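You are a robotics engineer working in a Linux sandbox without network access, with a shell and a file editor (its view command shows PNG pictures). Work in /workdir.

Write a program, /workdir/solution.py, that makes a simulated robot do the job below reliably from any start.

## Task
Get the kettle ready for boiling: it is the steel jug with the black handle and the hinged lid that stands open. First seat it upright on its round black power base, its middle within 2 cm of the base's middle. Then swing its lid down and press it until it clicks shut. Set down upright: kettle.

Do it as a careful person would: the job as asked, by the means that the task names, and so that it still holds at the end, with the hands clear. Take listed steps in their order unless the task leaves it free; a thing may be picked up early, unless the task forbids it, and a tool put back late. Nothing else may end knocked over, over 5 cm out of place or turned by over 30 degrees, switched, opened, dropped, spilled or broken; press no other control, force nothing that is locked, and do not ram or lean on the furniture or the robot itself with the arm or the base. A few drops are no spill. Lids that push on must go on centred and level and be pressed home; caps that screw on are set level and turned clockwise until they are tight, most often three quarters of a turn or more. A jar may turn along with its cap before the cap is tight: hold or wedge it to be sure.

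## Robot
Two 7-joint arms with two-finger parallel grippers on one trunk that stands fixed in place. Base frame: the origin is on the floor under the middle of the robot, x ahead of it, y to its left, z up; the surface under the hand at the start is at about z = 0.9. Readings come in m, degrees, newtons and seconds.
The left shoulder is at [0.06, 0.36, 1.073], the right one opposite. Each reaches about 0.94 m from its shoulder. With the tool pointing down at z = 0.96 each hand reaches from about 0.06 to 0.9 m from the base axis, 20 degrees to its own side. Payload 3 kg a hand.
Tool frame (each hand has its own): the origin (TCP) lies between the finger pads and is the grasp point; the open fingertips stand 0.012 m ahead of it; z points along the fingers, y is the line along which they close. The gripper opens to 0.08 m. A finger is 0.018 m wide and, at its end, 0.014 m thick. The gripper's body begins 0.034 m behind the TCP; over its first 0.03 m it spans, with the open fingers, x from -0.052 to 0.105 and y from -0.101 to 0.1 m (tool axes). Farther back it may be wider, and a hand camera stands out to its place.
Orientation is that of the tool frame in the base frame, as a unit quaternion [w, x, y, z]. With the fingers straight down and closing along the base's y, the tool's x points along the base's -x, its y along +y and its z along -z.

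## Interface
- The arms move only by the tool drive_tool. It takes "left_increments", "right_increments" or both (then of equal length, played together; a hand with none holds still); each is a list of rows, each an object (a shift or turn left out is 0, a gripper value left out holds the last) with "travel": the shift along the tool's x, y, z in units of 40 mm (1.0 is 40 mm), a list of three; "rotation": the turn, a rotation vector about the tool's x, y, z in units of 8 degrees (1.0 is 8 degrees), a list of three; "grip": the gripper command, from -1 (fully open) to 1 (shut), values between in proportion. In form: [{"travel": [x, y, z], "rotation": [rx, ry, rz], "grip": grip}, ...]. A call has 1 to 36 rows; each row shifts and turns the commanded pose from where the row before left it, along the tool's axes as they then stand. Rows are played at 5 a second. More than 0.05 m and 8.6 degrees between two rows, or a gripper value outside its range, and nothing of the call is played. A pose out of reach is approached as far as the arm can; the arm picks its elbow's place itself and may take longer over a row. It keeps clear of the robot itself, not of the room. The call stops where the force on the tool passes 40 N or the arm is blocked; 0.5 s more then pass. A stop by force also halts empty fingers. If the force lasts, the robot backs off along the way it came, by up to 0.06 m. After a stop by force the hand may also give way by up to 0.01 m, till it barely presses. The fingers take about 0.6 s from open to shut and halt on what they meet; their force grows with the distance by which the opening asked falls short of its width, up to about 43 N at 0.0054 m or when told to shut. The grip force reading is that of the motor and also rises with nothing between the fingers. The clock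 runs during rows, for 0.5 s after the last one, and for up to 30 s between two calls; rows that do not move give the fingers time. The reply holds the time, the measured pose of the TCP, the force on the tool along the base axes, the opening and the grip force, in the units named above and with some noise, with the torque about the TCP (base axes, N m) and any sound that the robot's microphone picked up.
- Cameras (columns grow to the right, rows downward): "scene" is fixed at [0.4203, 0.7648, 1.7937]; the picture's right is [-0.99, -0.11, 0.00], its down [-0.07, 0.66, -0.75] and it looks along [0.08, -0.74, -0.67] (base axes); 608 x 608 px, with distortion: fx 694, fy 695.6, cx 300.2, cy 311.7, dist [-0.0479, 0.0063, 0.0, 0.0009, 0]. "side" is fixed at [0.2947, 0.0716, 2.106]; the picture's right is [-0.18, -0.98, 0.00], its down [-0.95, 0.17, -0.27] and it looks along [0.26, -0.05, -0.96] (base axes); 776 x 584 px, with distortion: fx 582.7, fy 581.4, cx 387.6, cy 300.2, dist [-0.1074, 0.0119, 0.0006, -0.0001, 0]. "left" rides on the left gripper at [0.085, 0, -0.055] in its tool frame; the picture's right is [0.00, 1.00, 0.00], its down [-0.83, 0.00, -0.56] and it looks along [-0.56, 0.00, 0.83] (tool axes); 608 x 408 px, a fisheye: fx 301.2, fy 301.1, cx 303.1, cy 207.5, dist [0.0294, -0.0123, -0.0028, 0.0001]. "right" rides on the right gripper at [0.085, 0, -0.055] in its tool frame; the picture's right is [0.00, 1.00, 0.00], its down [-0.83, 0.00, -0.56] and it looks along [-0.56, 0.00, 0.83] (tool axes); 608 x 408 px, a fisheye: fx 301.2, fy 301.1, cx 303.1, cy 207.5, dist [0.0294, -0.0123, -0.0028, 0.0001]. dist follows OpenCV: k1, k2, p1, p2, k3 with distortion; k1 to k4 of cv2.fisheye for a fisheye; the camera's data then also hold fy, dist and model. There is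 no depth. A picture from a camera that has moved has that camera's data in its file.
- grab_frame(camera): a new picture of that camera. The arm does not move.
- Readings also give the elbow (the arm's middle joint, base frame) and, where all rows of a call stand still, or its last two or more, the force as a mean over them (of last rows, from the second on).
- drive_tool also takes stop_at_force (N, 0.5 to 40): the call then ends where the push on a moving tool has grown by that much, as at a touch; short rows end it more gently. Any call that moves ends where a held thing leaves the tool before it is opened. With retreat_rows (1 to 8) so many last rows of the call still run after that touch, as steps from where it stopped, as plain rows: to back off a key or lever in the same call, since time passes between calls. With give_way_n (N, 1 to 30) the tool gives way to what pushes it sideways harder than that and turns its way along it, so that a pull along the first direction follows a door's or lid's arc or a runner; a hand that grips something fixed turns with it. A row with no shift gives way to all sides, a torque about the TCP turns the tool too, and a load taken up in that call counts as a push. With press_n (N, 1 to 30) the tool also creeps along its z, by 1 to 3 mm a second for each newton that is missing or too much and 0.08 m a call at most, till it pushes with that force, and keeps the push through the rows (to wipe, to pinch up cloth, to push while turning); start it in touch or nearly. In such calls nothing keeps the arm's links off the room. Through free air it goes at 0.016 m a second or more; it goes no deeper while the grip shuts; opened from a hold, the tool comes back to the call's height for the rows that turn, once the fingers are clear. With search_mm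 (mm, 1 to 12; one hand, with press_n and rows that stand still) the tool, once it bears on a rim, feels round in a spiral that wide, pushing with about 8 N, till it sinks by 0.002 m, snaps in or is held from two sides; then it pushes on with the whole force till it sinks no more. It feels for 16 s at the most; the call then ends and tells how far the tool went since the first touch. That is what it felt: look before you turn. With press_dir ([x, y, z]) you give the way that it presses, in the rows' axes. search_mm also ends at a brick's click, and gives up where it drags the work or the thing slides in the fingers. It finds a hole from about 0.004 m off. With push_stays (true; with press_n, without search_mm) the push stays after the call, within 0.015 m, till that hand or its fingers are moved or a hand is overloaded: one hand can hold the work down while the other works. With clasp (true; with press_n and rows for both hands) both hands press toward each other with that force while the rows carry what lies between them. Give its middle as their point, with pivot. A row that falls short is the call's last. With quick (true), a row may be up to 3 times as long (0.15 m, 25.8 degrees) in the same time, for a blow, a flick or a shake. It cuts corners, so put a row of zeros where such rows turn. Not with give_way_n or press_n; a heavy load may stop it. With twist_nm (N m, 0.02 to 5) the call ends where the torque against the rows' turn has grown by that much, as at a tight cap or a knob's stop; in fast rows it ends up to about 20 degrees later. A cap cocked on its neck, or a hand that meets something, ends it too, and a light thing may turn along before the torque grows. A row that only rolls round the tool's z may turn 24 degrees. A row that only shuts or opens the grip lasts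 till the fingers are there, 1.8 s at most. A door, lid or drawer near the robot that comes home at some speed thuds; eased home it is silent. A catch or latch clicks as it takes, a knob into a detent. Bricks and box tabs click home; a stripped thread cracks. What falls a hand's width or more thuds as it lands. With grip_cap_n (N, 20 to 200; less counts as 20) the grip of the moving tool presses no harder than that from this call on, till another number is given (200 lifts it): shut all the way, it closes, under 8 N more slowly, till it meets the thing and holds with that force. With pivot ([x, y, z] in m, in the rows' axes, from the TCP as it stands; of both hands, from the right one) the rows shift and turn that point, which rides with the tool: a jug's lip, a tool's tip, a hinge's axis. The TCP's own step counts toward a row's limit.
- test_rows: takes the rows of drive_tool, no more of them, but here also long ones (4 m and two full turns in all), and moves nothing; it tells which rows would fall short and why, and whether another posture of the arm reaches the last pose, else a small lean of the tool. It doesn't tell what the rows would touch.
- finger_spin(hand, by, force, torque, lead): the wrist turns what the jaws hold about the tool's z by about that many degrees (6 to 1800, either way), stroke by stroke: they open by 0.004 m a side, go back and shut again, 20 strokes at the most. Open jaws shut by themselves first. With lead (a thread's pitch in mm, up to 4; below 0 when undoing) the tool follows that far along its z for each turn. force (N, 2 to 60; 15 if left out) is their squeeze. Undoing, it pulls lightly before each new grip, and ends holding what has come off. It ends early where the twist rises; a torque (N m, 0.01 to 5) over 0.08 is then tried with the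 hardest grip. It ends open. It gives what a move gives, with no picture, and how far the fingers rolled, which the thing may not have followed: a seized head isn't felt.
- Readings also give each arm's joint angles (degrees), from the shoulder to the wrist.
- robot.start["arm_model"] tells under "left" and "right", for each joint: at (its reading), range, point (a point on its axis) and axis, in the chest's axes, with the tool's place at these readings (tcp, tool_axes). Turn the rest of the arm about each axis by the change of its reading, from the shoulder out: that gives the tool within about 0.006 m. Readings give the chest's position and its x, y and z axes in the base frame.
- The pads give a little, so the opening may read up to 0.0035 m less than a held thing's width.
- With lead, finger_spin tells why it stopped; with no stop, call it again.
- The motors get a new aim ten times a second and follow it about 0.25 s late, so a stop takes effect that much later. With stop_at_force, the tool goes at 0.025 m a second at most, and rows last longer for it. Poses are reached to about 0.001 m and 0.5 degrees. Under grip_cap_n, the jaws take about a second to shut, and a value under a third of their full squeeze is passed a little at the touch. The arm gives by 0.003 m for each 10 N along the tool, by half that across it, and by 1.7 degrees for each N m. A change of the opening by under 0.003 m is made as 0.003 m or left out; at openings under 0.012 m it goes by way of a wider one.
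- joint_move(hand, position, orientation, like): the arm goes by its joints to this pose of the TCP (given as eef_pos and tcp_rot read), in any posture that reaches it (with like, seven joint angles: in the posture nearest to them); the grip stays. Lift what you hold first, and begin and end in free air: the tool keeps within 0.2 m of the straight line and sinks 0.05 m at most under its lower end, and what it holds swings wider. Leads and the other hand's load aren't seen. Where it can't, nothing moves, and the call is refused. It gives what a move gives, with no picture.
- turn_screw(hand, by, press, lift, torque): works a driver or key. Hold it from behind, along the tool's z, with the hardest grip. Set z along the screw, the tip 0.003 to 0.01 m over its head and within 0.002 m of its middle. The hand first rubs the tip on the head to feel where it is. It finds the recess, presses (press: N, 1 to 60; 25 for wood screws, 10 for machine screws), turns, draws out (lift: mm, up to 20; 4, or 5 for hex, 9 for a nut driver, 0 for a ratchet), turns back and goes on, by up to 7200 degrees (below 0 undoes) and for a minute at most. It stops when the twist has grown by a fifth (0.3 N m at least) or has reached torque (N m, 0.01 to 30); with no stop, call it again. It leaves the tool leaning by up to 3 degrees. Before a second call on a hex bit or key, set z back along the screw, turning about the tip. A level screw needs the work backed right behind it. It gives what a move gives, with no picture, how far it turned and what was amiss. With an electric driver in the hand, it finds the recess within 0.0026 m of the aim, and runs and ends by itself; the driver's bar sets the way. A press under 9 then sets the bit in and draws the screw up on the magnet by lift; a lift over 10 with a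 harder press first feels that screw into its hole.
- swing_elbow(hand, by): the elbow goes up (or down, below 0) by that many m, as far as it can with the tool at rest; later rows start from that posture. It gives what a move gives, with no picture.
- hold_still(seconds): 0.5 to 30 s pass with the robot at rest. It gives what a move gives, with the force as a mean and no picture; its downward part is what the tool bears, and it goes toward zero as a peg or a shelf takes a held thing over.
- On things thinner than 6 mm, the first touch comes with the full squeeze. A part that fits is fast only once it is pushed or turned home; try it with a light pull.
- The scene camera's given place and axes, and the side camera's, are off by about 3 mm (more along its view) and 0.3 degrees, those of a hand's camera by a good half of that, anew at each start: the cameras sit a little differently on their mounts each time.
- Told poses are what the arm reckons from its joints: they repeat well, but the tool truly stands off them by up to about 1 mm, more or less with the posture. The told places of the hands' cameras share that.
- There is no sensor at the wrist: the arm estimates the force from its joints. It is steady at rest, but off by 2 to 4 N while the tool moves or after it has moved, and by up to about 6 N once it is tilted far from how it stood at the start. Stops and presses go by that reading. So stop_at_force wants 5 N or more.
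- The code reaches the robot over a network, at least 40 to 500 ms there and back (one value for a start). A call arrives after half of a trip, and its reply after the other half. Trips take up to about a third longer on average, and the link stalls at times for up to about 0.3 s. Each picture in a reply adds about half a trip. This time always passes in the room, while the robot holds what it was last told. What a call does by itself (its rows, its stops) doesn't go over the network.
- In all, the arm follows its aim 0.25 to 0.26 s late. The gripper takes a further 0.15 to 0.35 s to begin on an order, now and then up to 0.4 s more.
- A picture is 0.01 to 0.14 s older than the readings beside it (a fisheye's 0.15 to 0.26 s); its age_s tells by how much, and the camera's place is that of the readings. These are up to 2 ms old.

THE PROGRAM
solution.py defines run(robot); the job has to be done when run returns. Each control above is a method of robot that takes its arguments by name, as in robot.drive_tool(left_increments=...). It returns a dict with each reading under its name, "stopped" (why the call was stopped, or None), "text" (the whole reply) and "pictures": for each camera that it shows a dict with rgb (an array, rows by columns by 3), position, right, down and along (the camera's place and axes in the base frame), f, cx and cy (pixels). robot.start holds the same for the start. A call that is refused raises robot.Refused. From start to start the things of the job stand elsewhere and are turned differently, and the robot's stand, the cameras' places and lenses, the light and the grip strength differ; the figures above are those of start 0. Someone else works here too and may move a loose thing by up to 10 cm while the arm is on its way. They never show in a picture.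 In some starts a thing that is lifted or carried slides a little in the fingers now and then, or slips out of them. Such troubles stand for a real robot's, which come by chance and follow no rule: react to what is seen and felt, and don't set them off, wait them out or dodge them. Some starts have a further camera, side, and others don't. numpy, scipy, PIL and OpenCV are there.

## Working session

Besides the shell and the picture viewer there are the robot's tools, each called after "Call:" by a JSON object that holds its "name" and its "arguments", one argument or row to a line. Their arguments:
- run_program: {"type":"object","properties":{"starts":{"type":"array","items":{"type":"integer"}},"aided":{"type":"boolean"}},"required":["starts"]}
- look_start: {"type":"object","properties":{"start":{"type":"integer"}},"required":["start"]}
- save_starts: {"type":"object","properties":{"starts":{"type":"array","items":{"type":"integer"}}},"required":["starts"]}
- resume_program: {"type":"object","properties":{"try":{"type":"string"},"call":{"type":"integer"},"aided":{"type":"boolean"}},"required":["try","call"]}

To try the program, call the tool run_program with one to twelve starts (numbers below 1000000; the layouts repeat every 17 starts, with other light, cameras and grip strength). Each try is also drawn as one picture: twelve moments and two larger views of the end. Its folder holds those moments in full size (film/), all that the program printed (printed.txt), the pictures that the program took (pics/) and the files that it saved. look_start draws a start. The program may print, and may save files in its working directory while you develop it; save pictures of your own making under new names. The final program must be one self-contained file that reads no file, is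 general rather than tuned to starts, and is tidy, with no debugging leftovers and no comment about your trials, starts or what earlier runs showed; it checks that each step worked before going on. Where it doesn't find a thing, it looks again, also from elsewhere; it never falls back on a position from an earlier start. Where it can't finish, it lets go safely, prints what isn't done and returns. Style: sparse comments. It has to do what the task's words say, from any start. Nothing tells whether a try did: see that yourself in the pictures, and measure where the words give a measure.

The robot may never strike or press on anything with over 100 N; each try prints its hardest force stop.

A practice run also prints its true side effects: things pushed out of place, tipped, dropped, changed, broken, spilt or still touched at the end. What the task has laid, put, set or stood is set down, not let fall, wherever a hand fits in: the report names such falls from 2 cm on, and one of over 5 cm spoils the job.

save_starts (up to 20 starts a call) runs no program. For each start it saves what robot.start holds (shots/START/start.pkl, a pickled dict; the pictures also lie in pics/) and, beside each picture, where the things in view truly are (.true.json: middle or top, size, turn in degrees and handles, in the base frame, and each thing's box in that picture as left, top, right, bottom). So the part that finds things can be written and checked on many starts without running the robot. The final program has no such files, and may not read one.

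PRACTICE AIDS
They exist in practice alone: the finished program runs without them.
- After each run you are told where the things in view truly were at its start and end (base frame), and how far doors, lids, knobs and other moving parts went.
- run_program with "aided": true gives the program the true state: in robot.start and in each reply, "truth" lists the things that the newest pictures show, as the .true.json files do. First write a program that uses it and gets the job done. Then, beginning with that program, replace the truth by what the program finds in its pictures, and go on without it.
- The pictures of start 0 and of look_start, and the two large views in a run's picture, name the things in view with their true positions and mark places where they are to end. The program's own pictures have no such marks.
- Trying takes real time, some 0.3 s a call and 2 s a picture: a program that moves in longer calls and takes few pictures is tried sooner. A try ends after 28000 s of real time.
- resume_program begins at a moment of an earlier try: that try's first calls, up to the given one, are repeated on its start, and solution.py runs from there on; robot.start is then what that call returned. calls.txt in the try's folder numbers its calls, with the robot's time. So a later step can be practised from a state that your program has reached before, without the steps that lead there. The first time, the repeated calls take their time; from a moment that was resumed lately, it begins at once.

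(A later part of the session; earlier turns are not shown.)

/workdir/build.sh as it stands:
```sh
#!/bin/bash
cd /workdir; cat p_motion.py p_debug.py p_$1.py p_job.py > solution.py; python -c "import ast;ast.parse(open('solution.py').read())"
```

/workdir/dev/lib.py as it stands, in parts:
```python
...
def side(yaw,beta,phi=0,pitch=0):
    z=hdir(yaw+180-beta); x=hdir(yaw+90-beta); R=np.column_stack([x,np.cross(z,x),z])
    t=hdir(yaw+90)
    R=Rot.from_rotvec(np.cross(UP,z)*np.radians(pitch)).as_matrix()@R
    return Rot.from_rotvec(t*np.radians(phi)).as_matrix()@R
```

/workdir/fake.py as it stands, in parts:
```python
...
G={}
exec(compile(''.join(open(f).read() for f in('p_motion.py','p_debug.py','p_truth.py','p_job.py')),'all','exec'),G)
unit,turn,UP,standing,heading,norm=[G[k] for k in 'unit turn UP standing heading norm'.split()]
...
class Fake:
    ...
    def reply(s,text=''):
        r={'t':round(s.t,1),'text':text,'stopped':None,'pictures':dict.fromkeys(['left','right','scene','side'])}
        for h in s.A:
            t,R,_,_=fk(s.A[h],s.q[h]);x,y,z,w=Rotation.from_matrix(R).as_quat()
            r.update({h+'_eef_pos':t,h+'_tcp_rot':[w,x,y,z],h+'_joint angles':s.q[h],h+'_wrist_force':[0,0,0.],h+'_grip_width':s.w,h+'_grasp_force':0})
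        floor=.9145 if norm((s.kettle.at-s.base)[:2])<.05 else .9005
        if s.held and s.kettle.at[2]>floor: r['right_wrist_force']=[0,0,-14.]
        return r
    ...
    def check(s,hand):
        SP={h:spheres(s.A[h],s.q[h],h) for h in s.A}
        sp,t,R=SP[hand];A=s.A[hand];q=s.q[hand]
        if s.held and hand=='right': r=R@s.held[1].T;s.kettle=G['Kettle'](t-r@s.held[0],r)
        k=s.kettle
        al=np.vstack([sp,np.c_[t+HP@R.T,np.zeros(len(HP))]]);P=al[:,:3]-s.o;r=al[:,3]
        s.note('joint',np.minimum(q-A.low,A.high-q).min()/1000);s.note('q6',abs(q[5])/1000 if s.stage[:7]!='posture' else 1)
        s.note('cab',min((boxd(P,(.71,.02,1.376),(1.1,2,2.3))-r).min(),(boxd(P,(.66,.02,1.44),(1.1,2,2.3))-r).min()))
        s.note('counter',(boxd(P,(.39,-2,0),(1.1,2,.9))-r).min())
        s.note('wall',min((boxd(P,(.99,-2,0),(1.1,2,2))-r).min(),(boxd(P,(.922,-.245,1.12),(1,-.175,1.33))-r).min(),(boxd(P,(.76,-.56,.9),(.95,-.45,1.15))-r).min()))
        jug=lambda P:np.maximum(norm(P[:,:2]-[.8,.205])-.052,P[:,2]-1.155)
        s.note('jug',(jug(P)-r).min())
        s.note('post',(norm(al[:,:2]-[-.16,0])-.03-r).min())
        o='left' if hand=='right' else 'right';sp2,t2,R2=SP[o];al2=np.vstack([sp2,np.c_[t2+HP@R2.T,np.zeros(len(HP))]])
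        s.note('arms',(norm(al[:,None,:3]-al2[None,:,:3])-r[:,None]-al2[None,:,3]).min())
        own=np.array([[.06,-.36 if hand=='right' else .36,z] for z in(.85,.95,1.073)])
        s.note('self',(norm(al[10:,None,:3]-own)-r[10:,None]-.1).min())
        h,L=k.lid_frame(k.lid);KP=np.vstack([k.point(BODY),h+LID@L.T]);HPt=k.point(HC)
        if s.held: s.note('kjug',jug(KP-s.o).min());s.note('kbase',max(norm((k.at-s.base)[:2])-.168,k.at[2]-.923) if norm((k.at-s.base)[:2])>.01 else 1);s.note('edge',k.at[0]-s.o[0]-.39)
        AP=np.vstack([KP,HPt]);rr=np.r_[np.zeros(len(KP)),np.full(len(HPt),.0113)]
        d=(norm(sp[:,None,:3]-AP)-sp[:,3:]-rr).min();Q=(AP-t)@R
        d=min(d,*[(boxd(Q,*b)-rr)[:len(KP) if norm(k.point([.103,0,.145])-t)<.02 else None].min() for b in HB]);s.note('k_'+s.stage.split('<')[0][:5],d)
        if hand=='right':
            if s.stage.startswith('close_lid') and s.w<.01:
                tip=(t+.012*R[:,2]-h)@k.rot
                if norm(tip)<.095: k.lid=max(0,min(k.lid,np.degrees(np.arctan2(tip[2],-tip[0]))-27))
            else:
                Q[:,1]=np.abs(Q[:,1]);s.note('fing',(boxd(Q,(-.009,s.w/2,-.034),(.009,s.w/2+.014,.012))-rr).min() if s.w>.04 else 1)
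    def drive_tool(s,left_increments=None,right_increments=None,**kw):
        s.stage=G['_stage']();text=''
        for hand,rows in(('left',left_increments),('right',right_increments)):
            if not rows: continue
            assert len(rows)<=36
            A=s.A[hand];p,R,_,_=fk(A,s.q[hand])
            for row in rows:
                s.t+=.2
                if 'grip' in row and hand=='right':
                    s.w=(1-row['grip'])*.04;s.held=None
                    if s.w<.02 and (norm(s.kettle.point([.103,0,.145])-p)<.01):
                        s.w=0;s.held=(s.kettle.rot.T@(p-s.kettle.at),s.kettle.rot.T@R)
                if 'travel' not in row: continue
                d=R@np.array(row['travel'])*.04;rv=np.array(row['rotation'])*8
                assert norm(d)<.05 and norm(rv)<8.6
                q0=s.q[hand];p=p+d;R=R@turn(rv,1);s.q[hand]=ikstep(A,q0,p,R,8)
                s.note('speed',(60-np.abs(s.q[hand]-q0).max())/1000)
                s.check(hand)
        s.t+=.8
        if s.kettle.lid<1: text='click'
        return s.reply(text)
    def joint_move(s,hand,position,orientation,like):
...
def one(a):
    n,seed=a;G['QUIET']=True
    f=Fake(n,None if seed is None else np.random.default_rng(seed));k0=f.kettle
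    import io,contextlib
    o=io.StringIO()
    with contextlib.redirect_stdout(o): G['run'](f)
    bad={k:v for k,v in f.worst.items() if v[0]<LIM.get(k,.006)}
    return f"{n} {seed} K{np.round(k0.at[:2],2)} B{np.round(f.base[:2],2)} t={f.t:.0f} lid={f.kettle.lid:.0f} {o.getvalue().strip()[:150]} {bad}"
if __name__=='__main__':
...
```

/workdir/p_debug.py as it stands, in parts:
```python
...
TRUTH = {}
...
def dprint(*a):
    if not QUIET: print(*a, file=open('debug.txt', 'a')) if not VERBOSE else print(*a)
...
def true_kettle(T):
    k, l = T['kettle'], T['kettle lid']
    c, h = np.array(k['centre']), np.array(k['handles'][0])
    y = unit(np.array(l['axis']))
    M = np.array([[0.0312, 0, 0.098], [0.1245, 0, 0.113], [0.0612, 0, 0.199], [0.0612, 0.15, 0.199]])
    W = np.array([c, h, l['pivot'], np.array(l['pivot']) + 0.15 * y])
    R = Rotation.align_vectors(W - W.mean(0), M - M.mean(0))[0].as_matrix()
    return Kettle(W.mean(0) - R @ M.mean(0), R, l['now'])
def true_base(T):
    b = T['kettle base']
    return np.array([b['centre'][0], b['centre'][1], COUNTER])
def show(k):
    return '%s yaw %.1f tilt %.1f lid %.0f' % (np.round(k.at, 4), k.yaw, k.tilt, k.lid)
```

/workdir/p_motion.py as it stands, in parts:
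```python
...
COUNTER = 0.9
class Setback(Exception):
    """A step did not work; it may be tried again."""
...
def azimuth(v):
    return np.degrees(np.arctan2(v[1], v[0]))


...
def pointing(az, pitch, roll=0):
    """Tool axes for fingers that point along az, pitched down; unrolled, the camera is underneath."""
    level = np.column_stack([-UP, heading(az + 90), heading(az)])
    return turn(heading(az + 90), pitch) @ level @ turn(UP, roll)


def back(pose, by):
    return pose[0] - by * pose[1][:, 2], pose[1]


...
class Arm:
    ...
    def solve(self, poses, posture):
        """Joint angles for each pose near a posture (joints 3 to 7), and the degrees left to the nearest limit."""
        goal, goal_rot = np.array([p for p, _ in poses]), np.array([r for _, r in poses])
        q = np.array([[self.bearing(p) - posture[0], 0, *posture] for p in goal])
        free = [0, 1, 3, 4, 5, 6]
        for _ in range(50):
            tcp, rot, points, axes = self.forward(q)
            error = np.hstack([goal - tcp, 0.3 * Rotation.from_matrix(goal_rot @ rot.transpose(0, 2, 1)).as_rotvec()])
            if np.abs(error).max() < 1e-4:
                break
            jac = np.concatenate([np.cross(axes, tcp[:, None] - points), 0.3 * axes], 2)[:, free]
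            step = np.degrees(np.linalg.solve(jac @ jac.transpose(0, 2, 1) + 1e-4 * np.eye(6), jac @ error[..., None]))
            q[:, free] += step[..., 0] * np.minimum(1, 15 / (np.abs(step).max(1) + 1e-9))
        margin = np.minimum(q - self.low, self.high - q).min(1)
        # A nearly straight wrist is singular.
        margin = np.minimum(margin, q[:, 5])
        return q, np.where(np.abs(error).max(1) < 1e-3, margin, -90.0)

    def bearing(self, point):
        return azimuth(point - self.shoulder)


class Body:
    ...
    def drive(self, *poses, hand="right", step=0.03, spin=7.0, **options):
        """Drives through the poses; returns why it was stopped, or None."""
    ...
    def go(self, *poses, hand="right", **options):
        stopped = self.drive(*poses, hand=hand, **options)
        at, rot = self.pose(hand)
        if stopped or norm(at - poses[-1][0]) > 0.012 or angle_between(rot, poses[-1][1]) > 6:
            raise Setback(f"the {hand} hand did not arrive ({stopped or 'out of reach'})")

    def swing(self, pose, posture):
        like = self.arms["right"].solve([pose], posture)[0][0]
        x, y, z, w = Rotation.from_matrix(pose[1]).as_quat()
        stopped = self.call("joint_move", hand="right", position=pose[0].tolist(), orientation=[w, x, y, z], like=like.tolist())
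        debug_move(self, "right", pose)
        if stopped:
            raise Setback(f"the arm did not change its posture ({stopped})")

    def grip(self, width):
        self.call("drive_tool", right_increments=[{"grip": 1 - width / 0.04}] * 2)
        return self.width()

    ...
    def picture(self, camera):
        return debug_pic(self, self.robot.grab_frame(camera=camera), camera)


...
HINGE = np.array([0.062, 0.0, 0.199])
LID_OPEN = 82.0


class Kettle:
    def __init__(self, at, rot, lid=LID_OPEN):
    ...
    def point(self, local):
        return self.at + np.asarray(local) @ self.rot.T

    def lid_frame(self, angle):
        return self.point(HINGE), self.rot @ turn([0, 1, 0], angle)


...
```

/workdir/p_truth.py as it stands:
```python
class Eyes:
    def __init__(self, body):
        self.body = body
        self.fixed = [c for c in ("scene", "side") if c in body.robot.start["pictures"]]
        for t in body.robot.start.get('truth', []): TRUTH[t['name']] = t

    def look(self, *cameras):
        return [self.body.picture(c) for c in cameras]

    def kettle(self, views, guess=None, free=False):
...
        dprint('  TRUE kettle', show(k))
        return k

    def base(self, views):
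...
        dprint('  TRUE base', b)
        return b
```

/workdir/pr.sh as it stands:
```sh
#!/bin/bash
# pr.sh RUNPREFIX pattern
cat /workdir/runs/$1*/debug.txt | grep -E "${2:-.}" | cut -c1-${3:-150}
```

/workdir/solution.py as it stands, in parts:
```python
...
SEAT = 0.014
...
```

```bash
cd /workdir && ./pr.sh 009_start4 | sed -n '16,200p' | cut -c1-125
```

```text
  r take<work 28.4 [0.621 0.161 1.074] e 1 0 F [  1   0 -13] q 9,35,28,96,104,58,42
      hold 29.8 F [0.7, -0.3, -12.7] w 0.0 23.0
  TRUE kettle [0.6227 0.2636 0.9288] yaw -90.1 tilt 0.5 lid 82
   hold [0.1033 0.0002 0.145 ] [-0.2  4.1  0.1]
  r carry<work 41.1 [ 0.704 -0.226  1.072] e 2 0 F [  2   0 -13] q -17,21,14,116,102,78,42
  l watch<carry 44.2 [0.429 0.21  1.35 ] e 1 0 F [0 1 1] q 9,-41,6,123,14,72,-22
      hold 45.5 F [0.4, 0.5, -12.5] w 0.0 23.9
  TRUE kettle [ 0.7399 -0.1309  0.9256] yaw -111.9 tilt 0.7 lid 82
   hold [ 0.1034 -0.0001  0.1456] [-0.1  4.7  0.5]
  TRUE base [ 0.951 -0.149  0.9  ]
  r carry<work 51.8 [ 0.875 -0.218  1.087] e 2 1 F [  0   0 -15] q -8,38,15,85,121,48,40
      hold 53.1 F [1.2, -0.7, -14.6] w 0.0 23.9
  TRUE kettle [ 0.9502 -0.1491  0.9407] yaw -137.0 tilt 0.2 lid 82
   hold [0.1036 0.0009 0.1453] [-0.3  4.8  0.8]
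  TRUE base [ 0.951 -0.149  0.9  ]
  r carry<work 56.7 [ 0.876 -0.221  1.076] e 1 0 F [  1  -1 -15] q -8,39,15,85,121,50,39
  r carry<work 58.5 [ 0.876 -0.22   1.067] e 1 0 F [  0  -1 -14] q -8,40,15,85,122,50,38
      hold 59.9 F [0.3, -0.8, -13.9] w 0.0 23.6
  r carry<work 61.2 [ 0.876 -0.221  1.063] e 0 0 F [  0   0 -13] q -8,40,15,85,122,51,38
      hold 62.5 F [0.0, -0.1, -13.3] w 0.0 23.2
  r carry<work 63.9 [ 0.876 -0.22   1.061] e 2 0 F [-1 -1 -8] q -8,40,15,85,122,51,37
      hold 65.3 F [-1.2, -1.2, -4.0] w 0.0 23.7
  r carry<work 66.7 [ 0.875 -0.221  1.061] e 5 1 F [-2 -3  6] q -8,40,15,85,122,51,37
      hold 68.0 F [-1.4, -2.5, 5.4] w 0.0 23.7
      driv 71.6 F [-0.4, 0.6, 0.1] w 0.0798 0.1
  r let_go<carry 74.1 [ 0.812 -0.282  1.047] e 6 0 F [2 1 0] q -16,31,14,103,121,60,34
  TRUE kettle [ 0.9495 -0.1501  0.9156] yaw -136.9 tilt 0.3 lid 82
  TRUE base [ 0.951 -0.149  0.9  ]
  r withdraw<change_posture 79.6 [ 0.44  -0.284  1.32 ] e 1 0 F [ 2 -1 -1] q -17,-58,8,158,108,59,77
  r change_posture<close_lid 81.3 [ 0.4   -0.199  1.37 ] e 1 0 F [ 2  1 -1] q -13,-68,20,155,112,48,90
  r change_posture<close_lid 87.7 [ 0.4  -0.2   1.37] e 0 0 F [ 1  1 -1] q 34,-53,0,136,-31,56,-137
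      driv 89.5 F [0.9, 1.0, -1.3] w 0.0 21.7
  r close_lid<work 94.3 [ 0.824 -0.257  1.21 ] e 1 0 F [ 2  1 -2] q 11,17,-5,96,-36,16,-136
  TRUE kettle [ 0.9495 -0.1501  0.9156] yaw -136.9 tilt 0.3 lid 82
  r close_lid<work 97.3 [ 0.864 -0.22   1.204] e 2 0 F [ 0  0 -1] q 13,26,-5,84,-36,21,-135
  r close_lid<work 99.3 [ 0.899 -0.186  1.204] e 1 0 F [ 2 -2 -1] q 14,35,-3,69,-34,27,-137
      hold 100.7 F [2.0, -1.3, -1.2] w 0.0 21.5
  TRUE kettle [ 0.9495 -0.1501  0.9156] yaw -136.9 tilt 0.3 lid 3
  r close_lid<work 103.6 [ 0.924 -0.164  1.195] e 1 0 F [ 1 -1 -1] q 15,44,-2,56,-32,31,-139
      hold 104.9 F [1.2, -0.7, -1.2] w 0.0 22.1
  TRUE kettle [ 0.9495 -0.1501  0.9156] yaw -136.9 tilt 0.3 lid 3
  r close_lid<work 107.8 [ 0.936 -0.152  1.184] e 1 0 F [ 1  0 -1] q 15,50,-1,48,-31,34,-140
      hold 109.2 F [0.6, 0.4, -0.8] w 0.0 22.2
  TRUE kettle [ 0.9495 -0.1501  0.9156] yaw -136.9 tilt 0.3 lid 3
  r close_lid<work 112.1 [ 0.945 -0.146  1.173] e 1 0 F [0 0 0] q 16,55,-1,40,-30,36,-141
      hold 113.4 F [0.8, -0.3, -0.3] w 0.0 21.5
  TRUE kettle [ 0.9495 -0.1501  0.9156] yaw -136.9 tilt 0.3 lid 3
  r close_lid<work 116.2 [ 0.946 -0.142  1.166] e 1 0 F [1 0 0] q 16,56,-1,39,-30,36,-141
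      hold 117.5 F [0.8, -0.3, 0.3] w 0.0 22.4
  TRUE kettle [ 0.9495 -0.1501  0.9156] yaw -136.9 tilt 0.3 lid 3
  r close_lid<work 120.0 [ 0.95  -0.14   1.163] e 0 1 F [ 2 -1 -1] q 16,60,-0,32,-29,39,-144
      hold 121.4 F [1.4, -0.6, -0.8] w 0.0 22.5
  TRUE kettle [ 0.9495 -0.1501  0.9156] yaw -136.9 tilt 0.3 lid 3
  r close_lid<work 123.2 [ 0.95 -0.14  1.16] e 1 0 F [2 0 0] q 16,59,-1,34,-30,38,-142
      hold 124.5 F [1.6, 0.1, -0.6] w 0.0 22.2
  TRUE kettle [ 0.9495 -0.1501  0.9156] yaw -136.9 tilt 0.3 lid 3
  r close_lid<work 126.3 [ 0.949 -0.139  1.159] e 2 0 F [2 0 2] q 16,58,-2,37,-30,36,-141
      hold 127.6 F [1.4, 0.4, 1.9] w 0.0 22.2
  TRUE kettle [ 0.9495 -0.1501  0.9156] yaw -136.9 tilt 0.3 lid 2
  r close_lid<work 129.4 [ 0.949 -0.139  1.159] e 3 0 F [2 0 5] q 16,58,-2,37,-30,36,-140
      hold 130.7 F [1.8, -0.6, 4.7] w 0.0 22.2
  TRUE kettle [ 0.9495 -0.1501  0.9156] yaw -136.9 tilt 0.3 lid 2
      ! drive_tool None ['heard: click']
  r close_lid<work 132.7 [ 0.95  -0.14   1.156] e 2 0 F [3 0 8] q 16,59,-1,36,-30,37,-141
      hold 134.0 F [2.6, -0.5, 8.2] w 0.0 21.9
  TRUE kettle [ 0.9495 -0.1501  0.9156] yaw -136.9 tilt 0.3 lid -0
      ! drive_tool None ['right hand out of reach, approached as far as the arm can: row 4 (row 4: the arm is stretched; shor
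  r close_lid<work 136.2 [ 0.948 -0.142  1.175] e 25 1 F [ 2  0 -1] q 23,61,-21,32,-6,39,-150
```

View /workdir/runs/009_start8/film.png

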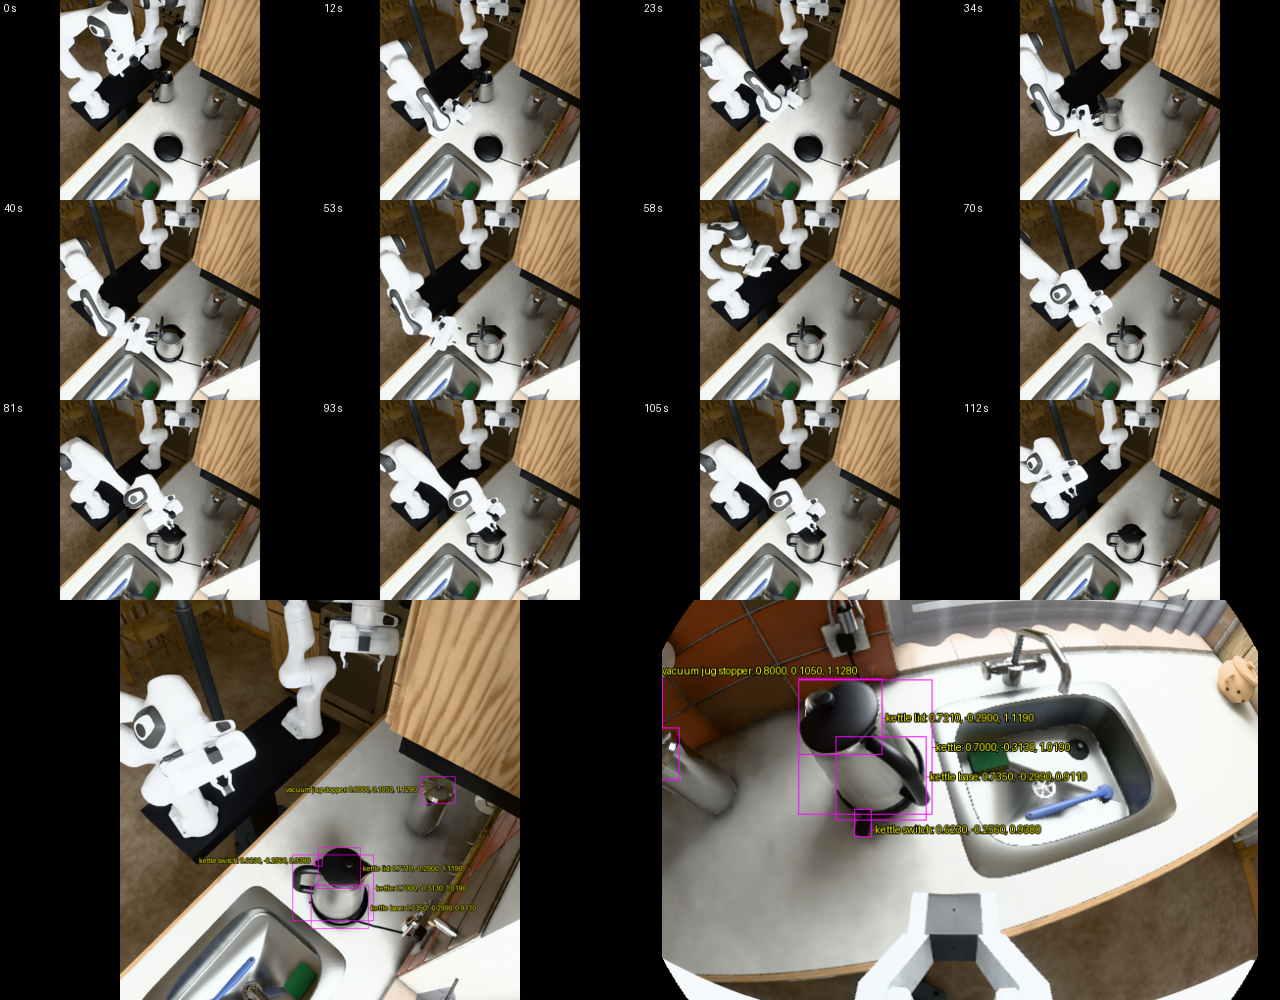

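```bash
cd /workdir && ls runs/009_start8/pics | grep png | tr '\n' ' '
```

```text
000_left.png 000_right.png 000_scene.png 000_side.png 007_right.png 008_left.png 011_right.png 012_left.png 014_right.png 015_left.png 023_right.png 024_left.png 029_right.png 030_left.png 031_scene.png 032_side.png 036_right.png 037_left.png 038_scene.png 039_side.png 049_right.png 050_left.png 059_right.png 060_left.png 065_left.png 066_right.png 069_left.png 070_right.png 074_left.png 075_right.png 078_left.png 079_right.png 083_left.png 084_right.png 087_left.png 091_left.png 094_left.png 098_left.png 101_left.png 105_left.png 108_right.png 109_left.png 112_right.png 113_left.png 
```

```bash
cd /workdir && cp p_job.py dev/p_job2.py && cat > p_job.py <<'E'
HIGH = 1.32
READY = np.array([0.4, -0.2, 1.37])
# Beyond this x the hand stays low, under any wall cabinet.
OPEN_ROOM = 0.44
# Postures are joints 3 to 7. For the grip, the wrist bends to the left (1) or right (-1) of the forearm.
GRIP_POSTURES = {(0, 120, 110, 70, 40): 1, (0, 120, -110, 70, -40): -1}
PUSH_POSTURE = (0, 110, -45, 30, -135)


def handle_grip(kettle):
    """The fingers shut behind the handle and cage it against the palm; the pads alone can't bear a filled kettle."""
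    return kettle.point([0.1025, 0, 0.144]), kettle.rot @ pointing(180, -4, 180)


def way_to(pose):
    """Poses that lead from above down to the given one."""
    (x, y, z), rot = pose
    return [(np.array([min(x, OPEN_ROOM), y, HIGH]), rot), (np.array([min(x, OPEN_ROOM + 0.08), y, max(z, 1.19)]), rot), pose]


def level(at, height=0.0):
    return np.array([at[0], at[1], COUNTER + height])


class Job:
    def __init__(self, robot):
        self.body = Body(robot)
        self.eyes = Eyes(self.body)
        self.arm = self.body.arms["right"]
        self.kettle = self.base = self.posture = None
        self.hold = self.free_spot = None
        self.empty = 0.0
        self.way_out = []
        self.seat_done = self.lid_done = self.clicked = False

    def watch(self, target, clearance):
        """Turns the left hand's camera on the target, out of the right arm's way."""
        at = np.array([np.clip(target[0] - 0.2, 0.3, 0.43), np.clip(target[1] + clearance, 0.18, 0.7), 1.35])
        sight = target + 0.1 * UP - at
        pitch = np.degrees(np.arctan2(-sight[2], norm(sight[:2]))) + 34
        self.body.go((at, pointing(np.clip(azimuth(sight), -80, 20), min(90, pitch))), hand="left")

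    def withdraw(self):
        way, self.way_out = self.way_out, []
        if way:
            self.body.go(*way)

    def change_posture(self, posture, rot):
        self.withdraw()
        if posture != self.posture:
            self.body.drive((READY, self.body.pose()[1]))
            self.body.swing((READY, rot), posture)
            self.posture = posture

    def survey(self):
        for lookout in (None, (0.65, 0.2), (0.75, -0.2), (0.6, 0.45)):
            try:
                if lookout:
                    self.body.drive((READY, self.body.pose()[1]))
                    self.watch(level(lookout), 0.15)
                views = self.eyes.look("right", "left", *self.eyes.fixed)
                self.kettle = self.eyes.find_kettle(views, self.kettle)
                self.base = self.eyes.find_base(views, self.base, self.kettle)
                return
            except Setback as why:
                failure = why
        raise failure

    def unmoved(self, limit, *cameras):
        """Looks at the standing kettle again."""
        before = self.kettle
        self.views = self.eyes.look("right", "left", *cameras)
        self.kettle = self.eyes.find_kettle(self.views, before)
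        if max(norm(self.kettle.point(p) - before.point(p)) for p in ([0, 0, 0], [0.12, 0, 0.15])) > limit:
            raise Setback("the kettle is not where it was")
        return self.kettle

    def off_centre(self):
        return max(norm((self.kettle.point(z * UP) - self.base)[:2]) for z in (0, 0.1))

    def seated(self, within):
        return self.off_centre() < within and self.kettle.tilt < 6 and 0.008 < self.kettle.at[2] - COUNTER < 0.028

    def in_hand(self, kettle):
        at, rot = self.body.pose()
        return kettle.rot.T @ (at - kettle.at), kettle.rot.T @ rot

    def carrying(self, at, yaw):
        """The tool's pose that puts the held kettle upright at this place."""
        return at + turn(UP, yaw) @ self.hold[0], turn(UP, yaw) @ self.hold[1]

    def carried(self):
        at, rot = self.body.pose()
        rot = rot @ self.hold[1].T
        return Kettle(at - rot @ self.hold[0], rot, self.kettle.lid)

    def load(self):
        return self.empty - self.body.force()[2]

    def see_held(self, *cameras):
        self.views = self.eyes.look("right", "left", *cameras)
        self.kettle = self.eyes.find_held(self.views, self.carried())
        self.hold = self.in_hand(self.kettle)
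        dprint('   hold', self.hold[0], Rotation.from_matrix(self.hold[1] @ pointing(180, 0, 180).T).as_rotvec(degrees=True).round(1))

    def check_hold(self, *cameras):
        if self.load() < 5:
            raise Setback("the kettle does not hang in the fingers")
        self.see_held(*cameras)

    def see_base(self):
        self.base = self.eyes.find_base(self.views, self.base, self.kettle)

    def easy_yaw(self, at, bend):
        return self.arm.bearing(at) + 180 + GRIP_POSTURES[self.posture] * bend

    def take(self):
        body = self.body
        self.watch(self.kettle.at, 0.25)
        pose = handle_grip(self.kettle)
        margins = {p: self.arm.solve([pose, back(pose, 0.05)], p)[1].min() for p in GRIP_POSTURES}
        posture = max(margins, key=margins.get)
        if margins[posture] < -10:
            raise Setback("the handle is out of reach")
        if posture != self.posture or not self.way_out:
            self.change_posture(posture, pointing(self.arm.bearing(READY) + 60 * GRIP_POSTURES[posture], 0, 180))
            body.grip(0.08)
            body.go(way_to(back(pose, 0.11))[0])
            way = way_to(back(handle_grip(self.unmoved(0.03)), 0.11))
            self.way_out = way[::-1]
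            body.go(*way[1:])
        body.go(back(handle_grip(self.unmoved(0.03)), 0.065), step=0.015)
        pose = handle_grip(self.unmoved(0.015))
        body.go(back(pose, 0.05), pose, step=0.01, stop_at_force=12)
        self.empty = body.force()[2]
        self.hold, self.free_spot = self.in_hand(self.kettle), self.kettle.at
        if body.grip(0) > 0.008:
            raise Setback("the fingers did not shut round the handle")
        self.eyes.look("right"); self.eyes.find_kettle([], None)
        body.go(self.carrying(self.kettle.at + 0.03 * UP, self.kettle.yaw), step=0.005)
        self.check_hold()

    def carry(self):
        """Brings the kettle, low and along the front of the counter, to just short of the base."""
        start = level(self.kettle.at)
        corner = level([np.clip(start[0], 0.53, 0.58), self.base[1] + 0.02])
        path = np.vstack([np.linspace(start, corner, 40), np.linspace(corner, self.base, 40)])
        end = np.argmax(norm(path - self.base) < 0.21)
        if end:
            stops = [corner, path[end]] if end > 40 else [path[end]]
            way = [self.carrying(level(at, 0.025), self.easy_yaw(at, 50)) for at in stops]
            self.body.go(self.carrying(level(start, 0.025), self.kettle.yaw), *way, step=0.015, spin=3)
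            self.free_spot = path[end]

    def lower(self, floor):
        """Lowers the kettle till whatever is under it bears it."""
        at, rot = self.body.pose()
        self.body.drive((at - UP * (self.carried().at[2] - floor + 0.006), rot), step=0.002, stop_at_force=8)
        for _ in range(10):
            if self.load() < 2.5:
                return
            at, rot = self.body.pose()
            self.body.drive((at - 0.002 * UP, rot))
        raise Setback("nothing takes the kettle's weight")

    def seat(self):
        body = self.body
        self.watch(self.base, 0.36)
        self.check_hold(*self.eyes.fixed)
        self.see_base()
        for within in (0.009, 0.011, 0.014):
            for _ in range(3):
                yaw = self.easy_yaw(self.base, 30)
                raised = self.carrying(level(self.kettle.at, 0.042), self.kettle.yaw)
                body.go(raised, self.carrying(level(self.base, 0.042), yaw), step=0.012, spin=3)
                self.check_hold(*self.eyes.fixed)
                self.see_base()
                if self.off_centre() < 0.012:
                    break
            body.go(self.carrying(level(self.base, 0.034), yaw), step=0.004, spin=2)
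            self.lower(COUNTER + SEAT)
            self.see_held(*self.eyes.fixed)
            self.see_base()
            dprint('   off', self.off_centre())
            if self.seated(within):
                return

    def let_go(self):
        self.kettle, self.hold = self.carried(), None
        self.body.grip(0.08)
        way = way_to(back(self.body.pose(), 0.09))
        self.way_out = way[::-1]
        self.body.go(way[-1], step=0.012)

    def confirm_seat(self):
        self.seat_done = False
        self.unmoved(0.05, *self.eyes.fixed)
        self.see_base()
        dprint('   off', self.off_centre())
        if not self.seated(0.016):
            raise Setback("the kettle does not sit in the middle of its base")
        self.seat_done = True

    def push_pose(self, angle, gap, spot=KNOB):
        """The shut fingertips stand the gap off a spot of the lid, with the lid at this angle."""
        tool = pointing(self.arm.bearing(self.kettle.at) - 18, 35, 180)
        hinge, lid = self.kettle.lid_frame(angle)
        corner = np.abs(lid[:, 2] @ tool[:, :2]) @ [0.009, 0.008]
        return hinge + lid @ spot + lid[:, 2] * (gap + corner) - 0.012 * tool[:, 2], tool

    def close_lid(self):
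        body = self.body
        self.change_posture(PUSH_POSTURE, pointing(self.arm.bearing(READY) - 25, 40, 180))
        body.grip(0)
        way = way_to(self.push_pose(LID_OPEN, 0.07))
        self.way_out = way[::-1]
        body.go(*way)
        self.unmoved(0.03)
        body.heard = ""
        # If the knob is too far, the lid is pressed on its near side.
        nearer = KNOB + [0, 0, -0.012] - 0.035 * heading(self.arm.bearing(self.kettle.at)) @ self.kettle.rot
        spot = KNOB if self.arm.solve([self.push_pose(0, 0.015)], PUSH_POSTURE)[1][0] > 0 else nearer
        body.go(self.push_pose(LID_OPEN, 0.015), step=0.01)
        arc = [self.push_pose(angle, 0.002) for angle in np.arange(LID_OPEN, 15 if spot is KNOB else 50, -4)]
        self.way_out.insert(0, back(self.push_pose(0, 0.01, spot), 0.07))
        body.drive(*arc, step=0.005)
        if self.unmoved(0.02).lid > 25:
            raise Setback("the lid did not come down")
        body.go(self.push_pose(0, 0.012, spot), step=0.006)
        for force in (12, 22, 34):
            body.drive(self.push_pose(0, -0.02, spot), step=0.0015, stop_at_force=force)
            body.force()
            self.clicked = self.clicked or "click" in body.heard
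            if self.clicked:
                break
            body.drive(self.push_pose(0, 0.008, spot), step=0.004)
        self.withdraw()

    def confirm_lid(self):
        self.lid_done = self.clicked and self.kettle.lid < 8
        if not self.lid_done:
            self.clicked = False
            raise Setback("the lid has not clicked shut")

    def recover(self):
        """Sets down what the hand holds, and frees the hand."""
        if self.hold is not None:
            if self.load() > 5:
                kettle = self.carried()
                if 0.012 < norm((kettle.at - self.base)[:2]) < 0.18:
                    self.body.drive(*[self.carrying(level(at, 0.042), kettle.yaw) for at in (kettle.at, self.free_spot)], step=0.012, spin=3)
                self.lower(COUNTER)
            self.let_go()
        self.withdraw()

    def attempt(self):
        self.survey()
        self.seat_done = self.seated(0.016)
        if not self.seat_done:
            if self.kettle.tilt > 15:
                raise Setback("the kettle does not stand upright")
            self.take()
            self.carry()
            self.seat()
            self.let_go()
            self.confirm_seat()
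        if not self.clicked:
            self.close_lid()
            self.confirm_seat()
        self.confirm_lid()


def run(robot):
    job = Job(robot)
    for _ in range(7):
        try:
            job.attempt()
            print("The kettle is seated on its base and its lid has clicked shut.")
            return
        except Setback as why:
            print("Setback:", why); dprint("SETBACK", why)
        try:
            job.recover()
        except Setback as why:
            print("Setback:", why); dprint("SETBACK2", why)
    if not job.seat_done:
        print("Not done: the kettle is not seated on its base.")
    if not job.lid_done:
        print("Not done: the lid is not pressed shut.")
E
python - <<'E'
s=open('p_motion.py').read()
s=s.replace("LID_OPEN = 82.0\n","LID_OPEN = 82.0\nKNOB = np.array([-0.075, 0.0, 0.028])\nSEAT = 0.0155\n")
s=s.replace('''        # A nearly straight wrist is singular.
        margin = np.minimum(margin, q[:, 5])''','''        # A straight wrist or elbow is as bad as a limit.
        margin = np.minimum(margin, np.minimum(q[:, 5], q[:, 3] - 28))''')
open('p_motion.py','w').write(s)
open('p_truth.py','w').write('''class Eyes:
    def __init__(self, body):
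        self.body = body
        self.fixed = [c for c in ("scene", "side") if c in body.robot.start["pictures"]]
        for t in body.robot.start.get('truth', []): TRUTH[t['name']] = t

    def look(self, *cameras):
        return [self.body.picture(c) for c in cameras]

    def find_kettle(self, views, guess=None):
        k = self.body.robot.kettle if 'fake' in self.body.robot.start else true_kettle(TRUTH)
        dprint('  TRUE kettle', show(k))
        return Kettle(k.at, k.rot, k.lid)
    find_held = find_kettle

    def find_base(self, views, guess, kettle):
        b = self.body.robot.base if 'fake' in self.body.robot.start else true_base(TRUTH)
        dprint('  TRUE base', b)
        return b


''')
s=open('fake.py').read()
s=s.replace("floor=.9145","floor=.9158")
s=s.replace("""                s.check(hand)
        s.t+=.8""","""                s.check(hand)
                if kw.get('stop_at_force')==8 and s.reply()['right_wrist_force'][2]==0: break
                if kw.get('stop_at_force') and s.kettle.lid<.5 and s.stage.startswith('close'): break
        s.t+=.8""")
s=s.replace("np.arctan2(tip[2],-tip[0]))-27))","np.arctan2(tip[2],-tip[0]))-22));k.lid=min(k.lid,3) if k.lid<65 else k.lid")
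s=s.replace("if norm(tip)<.095:","if tip[2]<.032 and tip[0]<-.03: k.lid=0\n                if norm(tip)<.095:")
s=s.replace("{o.getvalue().strip()[:150]}","{o.getvalue().strip().replace('The kettle is seated on its base and its lid has clicked shut.','OK').replace(chr(10),'|')[:150]}")
open('fake.py','w').write(s)
E
python fake.py all | cut -c1-200; python fake.py 0 51 | grep -v "OK {}" | cut -c1-260; ./build.sh truth
```

```text
0 None K[0.49 0.18] B[ 0.87 -0.16] t=95 lid=0 OK {'wall': (0.029, 'close_lid<attempt', 84)}
1 None K[0.7  0.02] B[ 0.83 -0.27] t=92 lid=0 OK {}
2 None K[0.58 0.08] B[ 0.76 -0.29] t=91 lid=0 OK {}
3 None K[0.62 0.28] B[ 0.61 -0.23] t=93 lid=0 OK {}
4 None K[0.62 0.26] B[ 0.95 -0.15] t=100 lid=0 OK {}
5 None K[ 0.46 -0.14] B[ 0.85 -0.11] t=91 lid=0 OK {}
6 None K[0.4  0.12] B[ 0.85 -0.17] t=94 lid=0 OK {}
7 None K[0.52 0.25] B[ 0.81 -0.07] t=94 lid=0 OK {}
8 None K[0.44 0.02] B[ 0.72 -0.3 ] t=90 lid=0 OK {}
9 None K[0.49 0.16] B[ 0.74 -0.04] t=88 lid=0 OK {}
10 None K[0.65 0.32] B[ 0.81 -0.06] t=95 lid=0 OK {'jug': (-0.0, 'carry<attempt', 29)}
11 None K[0.5  0.17] B[ 0.73 -0.24] t=92 lid=0 OK {}
12 None K[0.57 0.27] B[ 0.72 -0.28] t=95 lid=0 OK {}
13 None K[ 0.52 -0.13] B[ 0.76 -0.3 ] t=90 lid=0 OK {}
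14 None K[0.63 0.24] B[ 0.85 -0.  ] t=94 lid=0 OK {}
15 None K[0.5 0.2] B[ 0.88 -0.23] t=99 lid=0 OK {}
16 None K[ 0.5  -0.11] B[ 0.79 -0.27] t=91 lid=0 OK {}
0 0 K[0.45 0.13] B[ 0.87 -0.16] t=94 lid=0 OK {'wall': (0.028, 'close_lid<attempt', 86)}
3 3 K[0.68 0.32] B[ 0.6  -0.23] t=94 lid=0 OK {'jug': (-0.045, 'take<attempt', 24), 'kjug': (0.01, 'carry<attempt', 32)}
11 11 K[0.56 0.23] B[ 0.73 -0.24] t=93 lid=0 OK {'jug': (0.019, 'carry<attempt', 29), 'kjug': (0.015, 'carry<attempt', 31)}
12 12 K[0.57 0.37] B[ 0.73 -0.27] t=97 lid=0 OK {'post': (0.039, 'change_posture<close_lid', 66)}
13 13 K[ 0.51 -0.23] B[ 0.81 -0.29] t=94 lid=0 OK {'wall': (0.01, 'seat<attempt', 41)}
16 16 K[ 0.44 -0.14] B[ 0.82 -0.25] t=93 lid=0 OK {'wall': (0.029, 'close_lid<attempt', 86)}
9 26 K[0.43 0.16] B[ 0.8  -0.01] t=91 lid=0 OK {'jug': (0.012, 'close_lid<attempt', 80)}
10 27 K[0.63 0.26] B[ 0.84 -0.04] t=94 lid=0 OK {'jug': (0.02, 'take<attempt', 23)}
12 29 K[0.65 0.3 ] B[ 0.69 -0.29] t=95 lid=0 OK {'post': (0.033, 'change_posture<close_lid', 63)}
13 30 K[ 0.52 -0.06] B[ 0.81 -0.27] t=91 lid=0 OK {'wall': (0.027, 'let_go<attempt', 51)}
1 35 K[0.66 0.08] B[ 0.92 -0.31] t=97 lid=0 OK {'wall': (0.019, 'close_lid<attempt', 86)}
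4 38 K[0.56 0.27] B[ 0.94 -0.21] t=102 lid=0 OK {'wall': (0.008, 'close_lid<attempt', 91)}
9 43 K[0.46 0.11] B[ 0.82 -0.03] t=90 lid=0 OK {'jug': (0.029, 'close_lid<attempt', 83)}
10 44 K[0.7  0.36] B[ 0.73 -0.01] t=91 lid=0 OK {'jug': (-0.026, 'carry<attempt', 29), 'kjug': (0.016, 'carry<attempt', 31)}
12 46 K[0.62 0.24] B[ 0.71 -0.22] t=93 lid=0 OK {'jug': (0.004, 'carry<attempt', 30)}
13 47 K[ 0.51 -0.22] B[ 0.75 -0.3 ] t=91 lid=0 OK {'wall': (0.024, 'take<attempt', 17)}
16 50 K[ 0.51 -0.03] B[ 0.84 -0.25] t=93 lid=0 OK {'wall': (0.013, 'close_lid<attempt', 82)}
```

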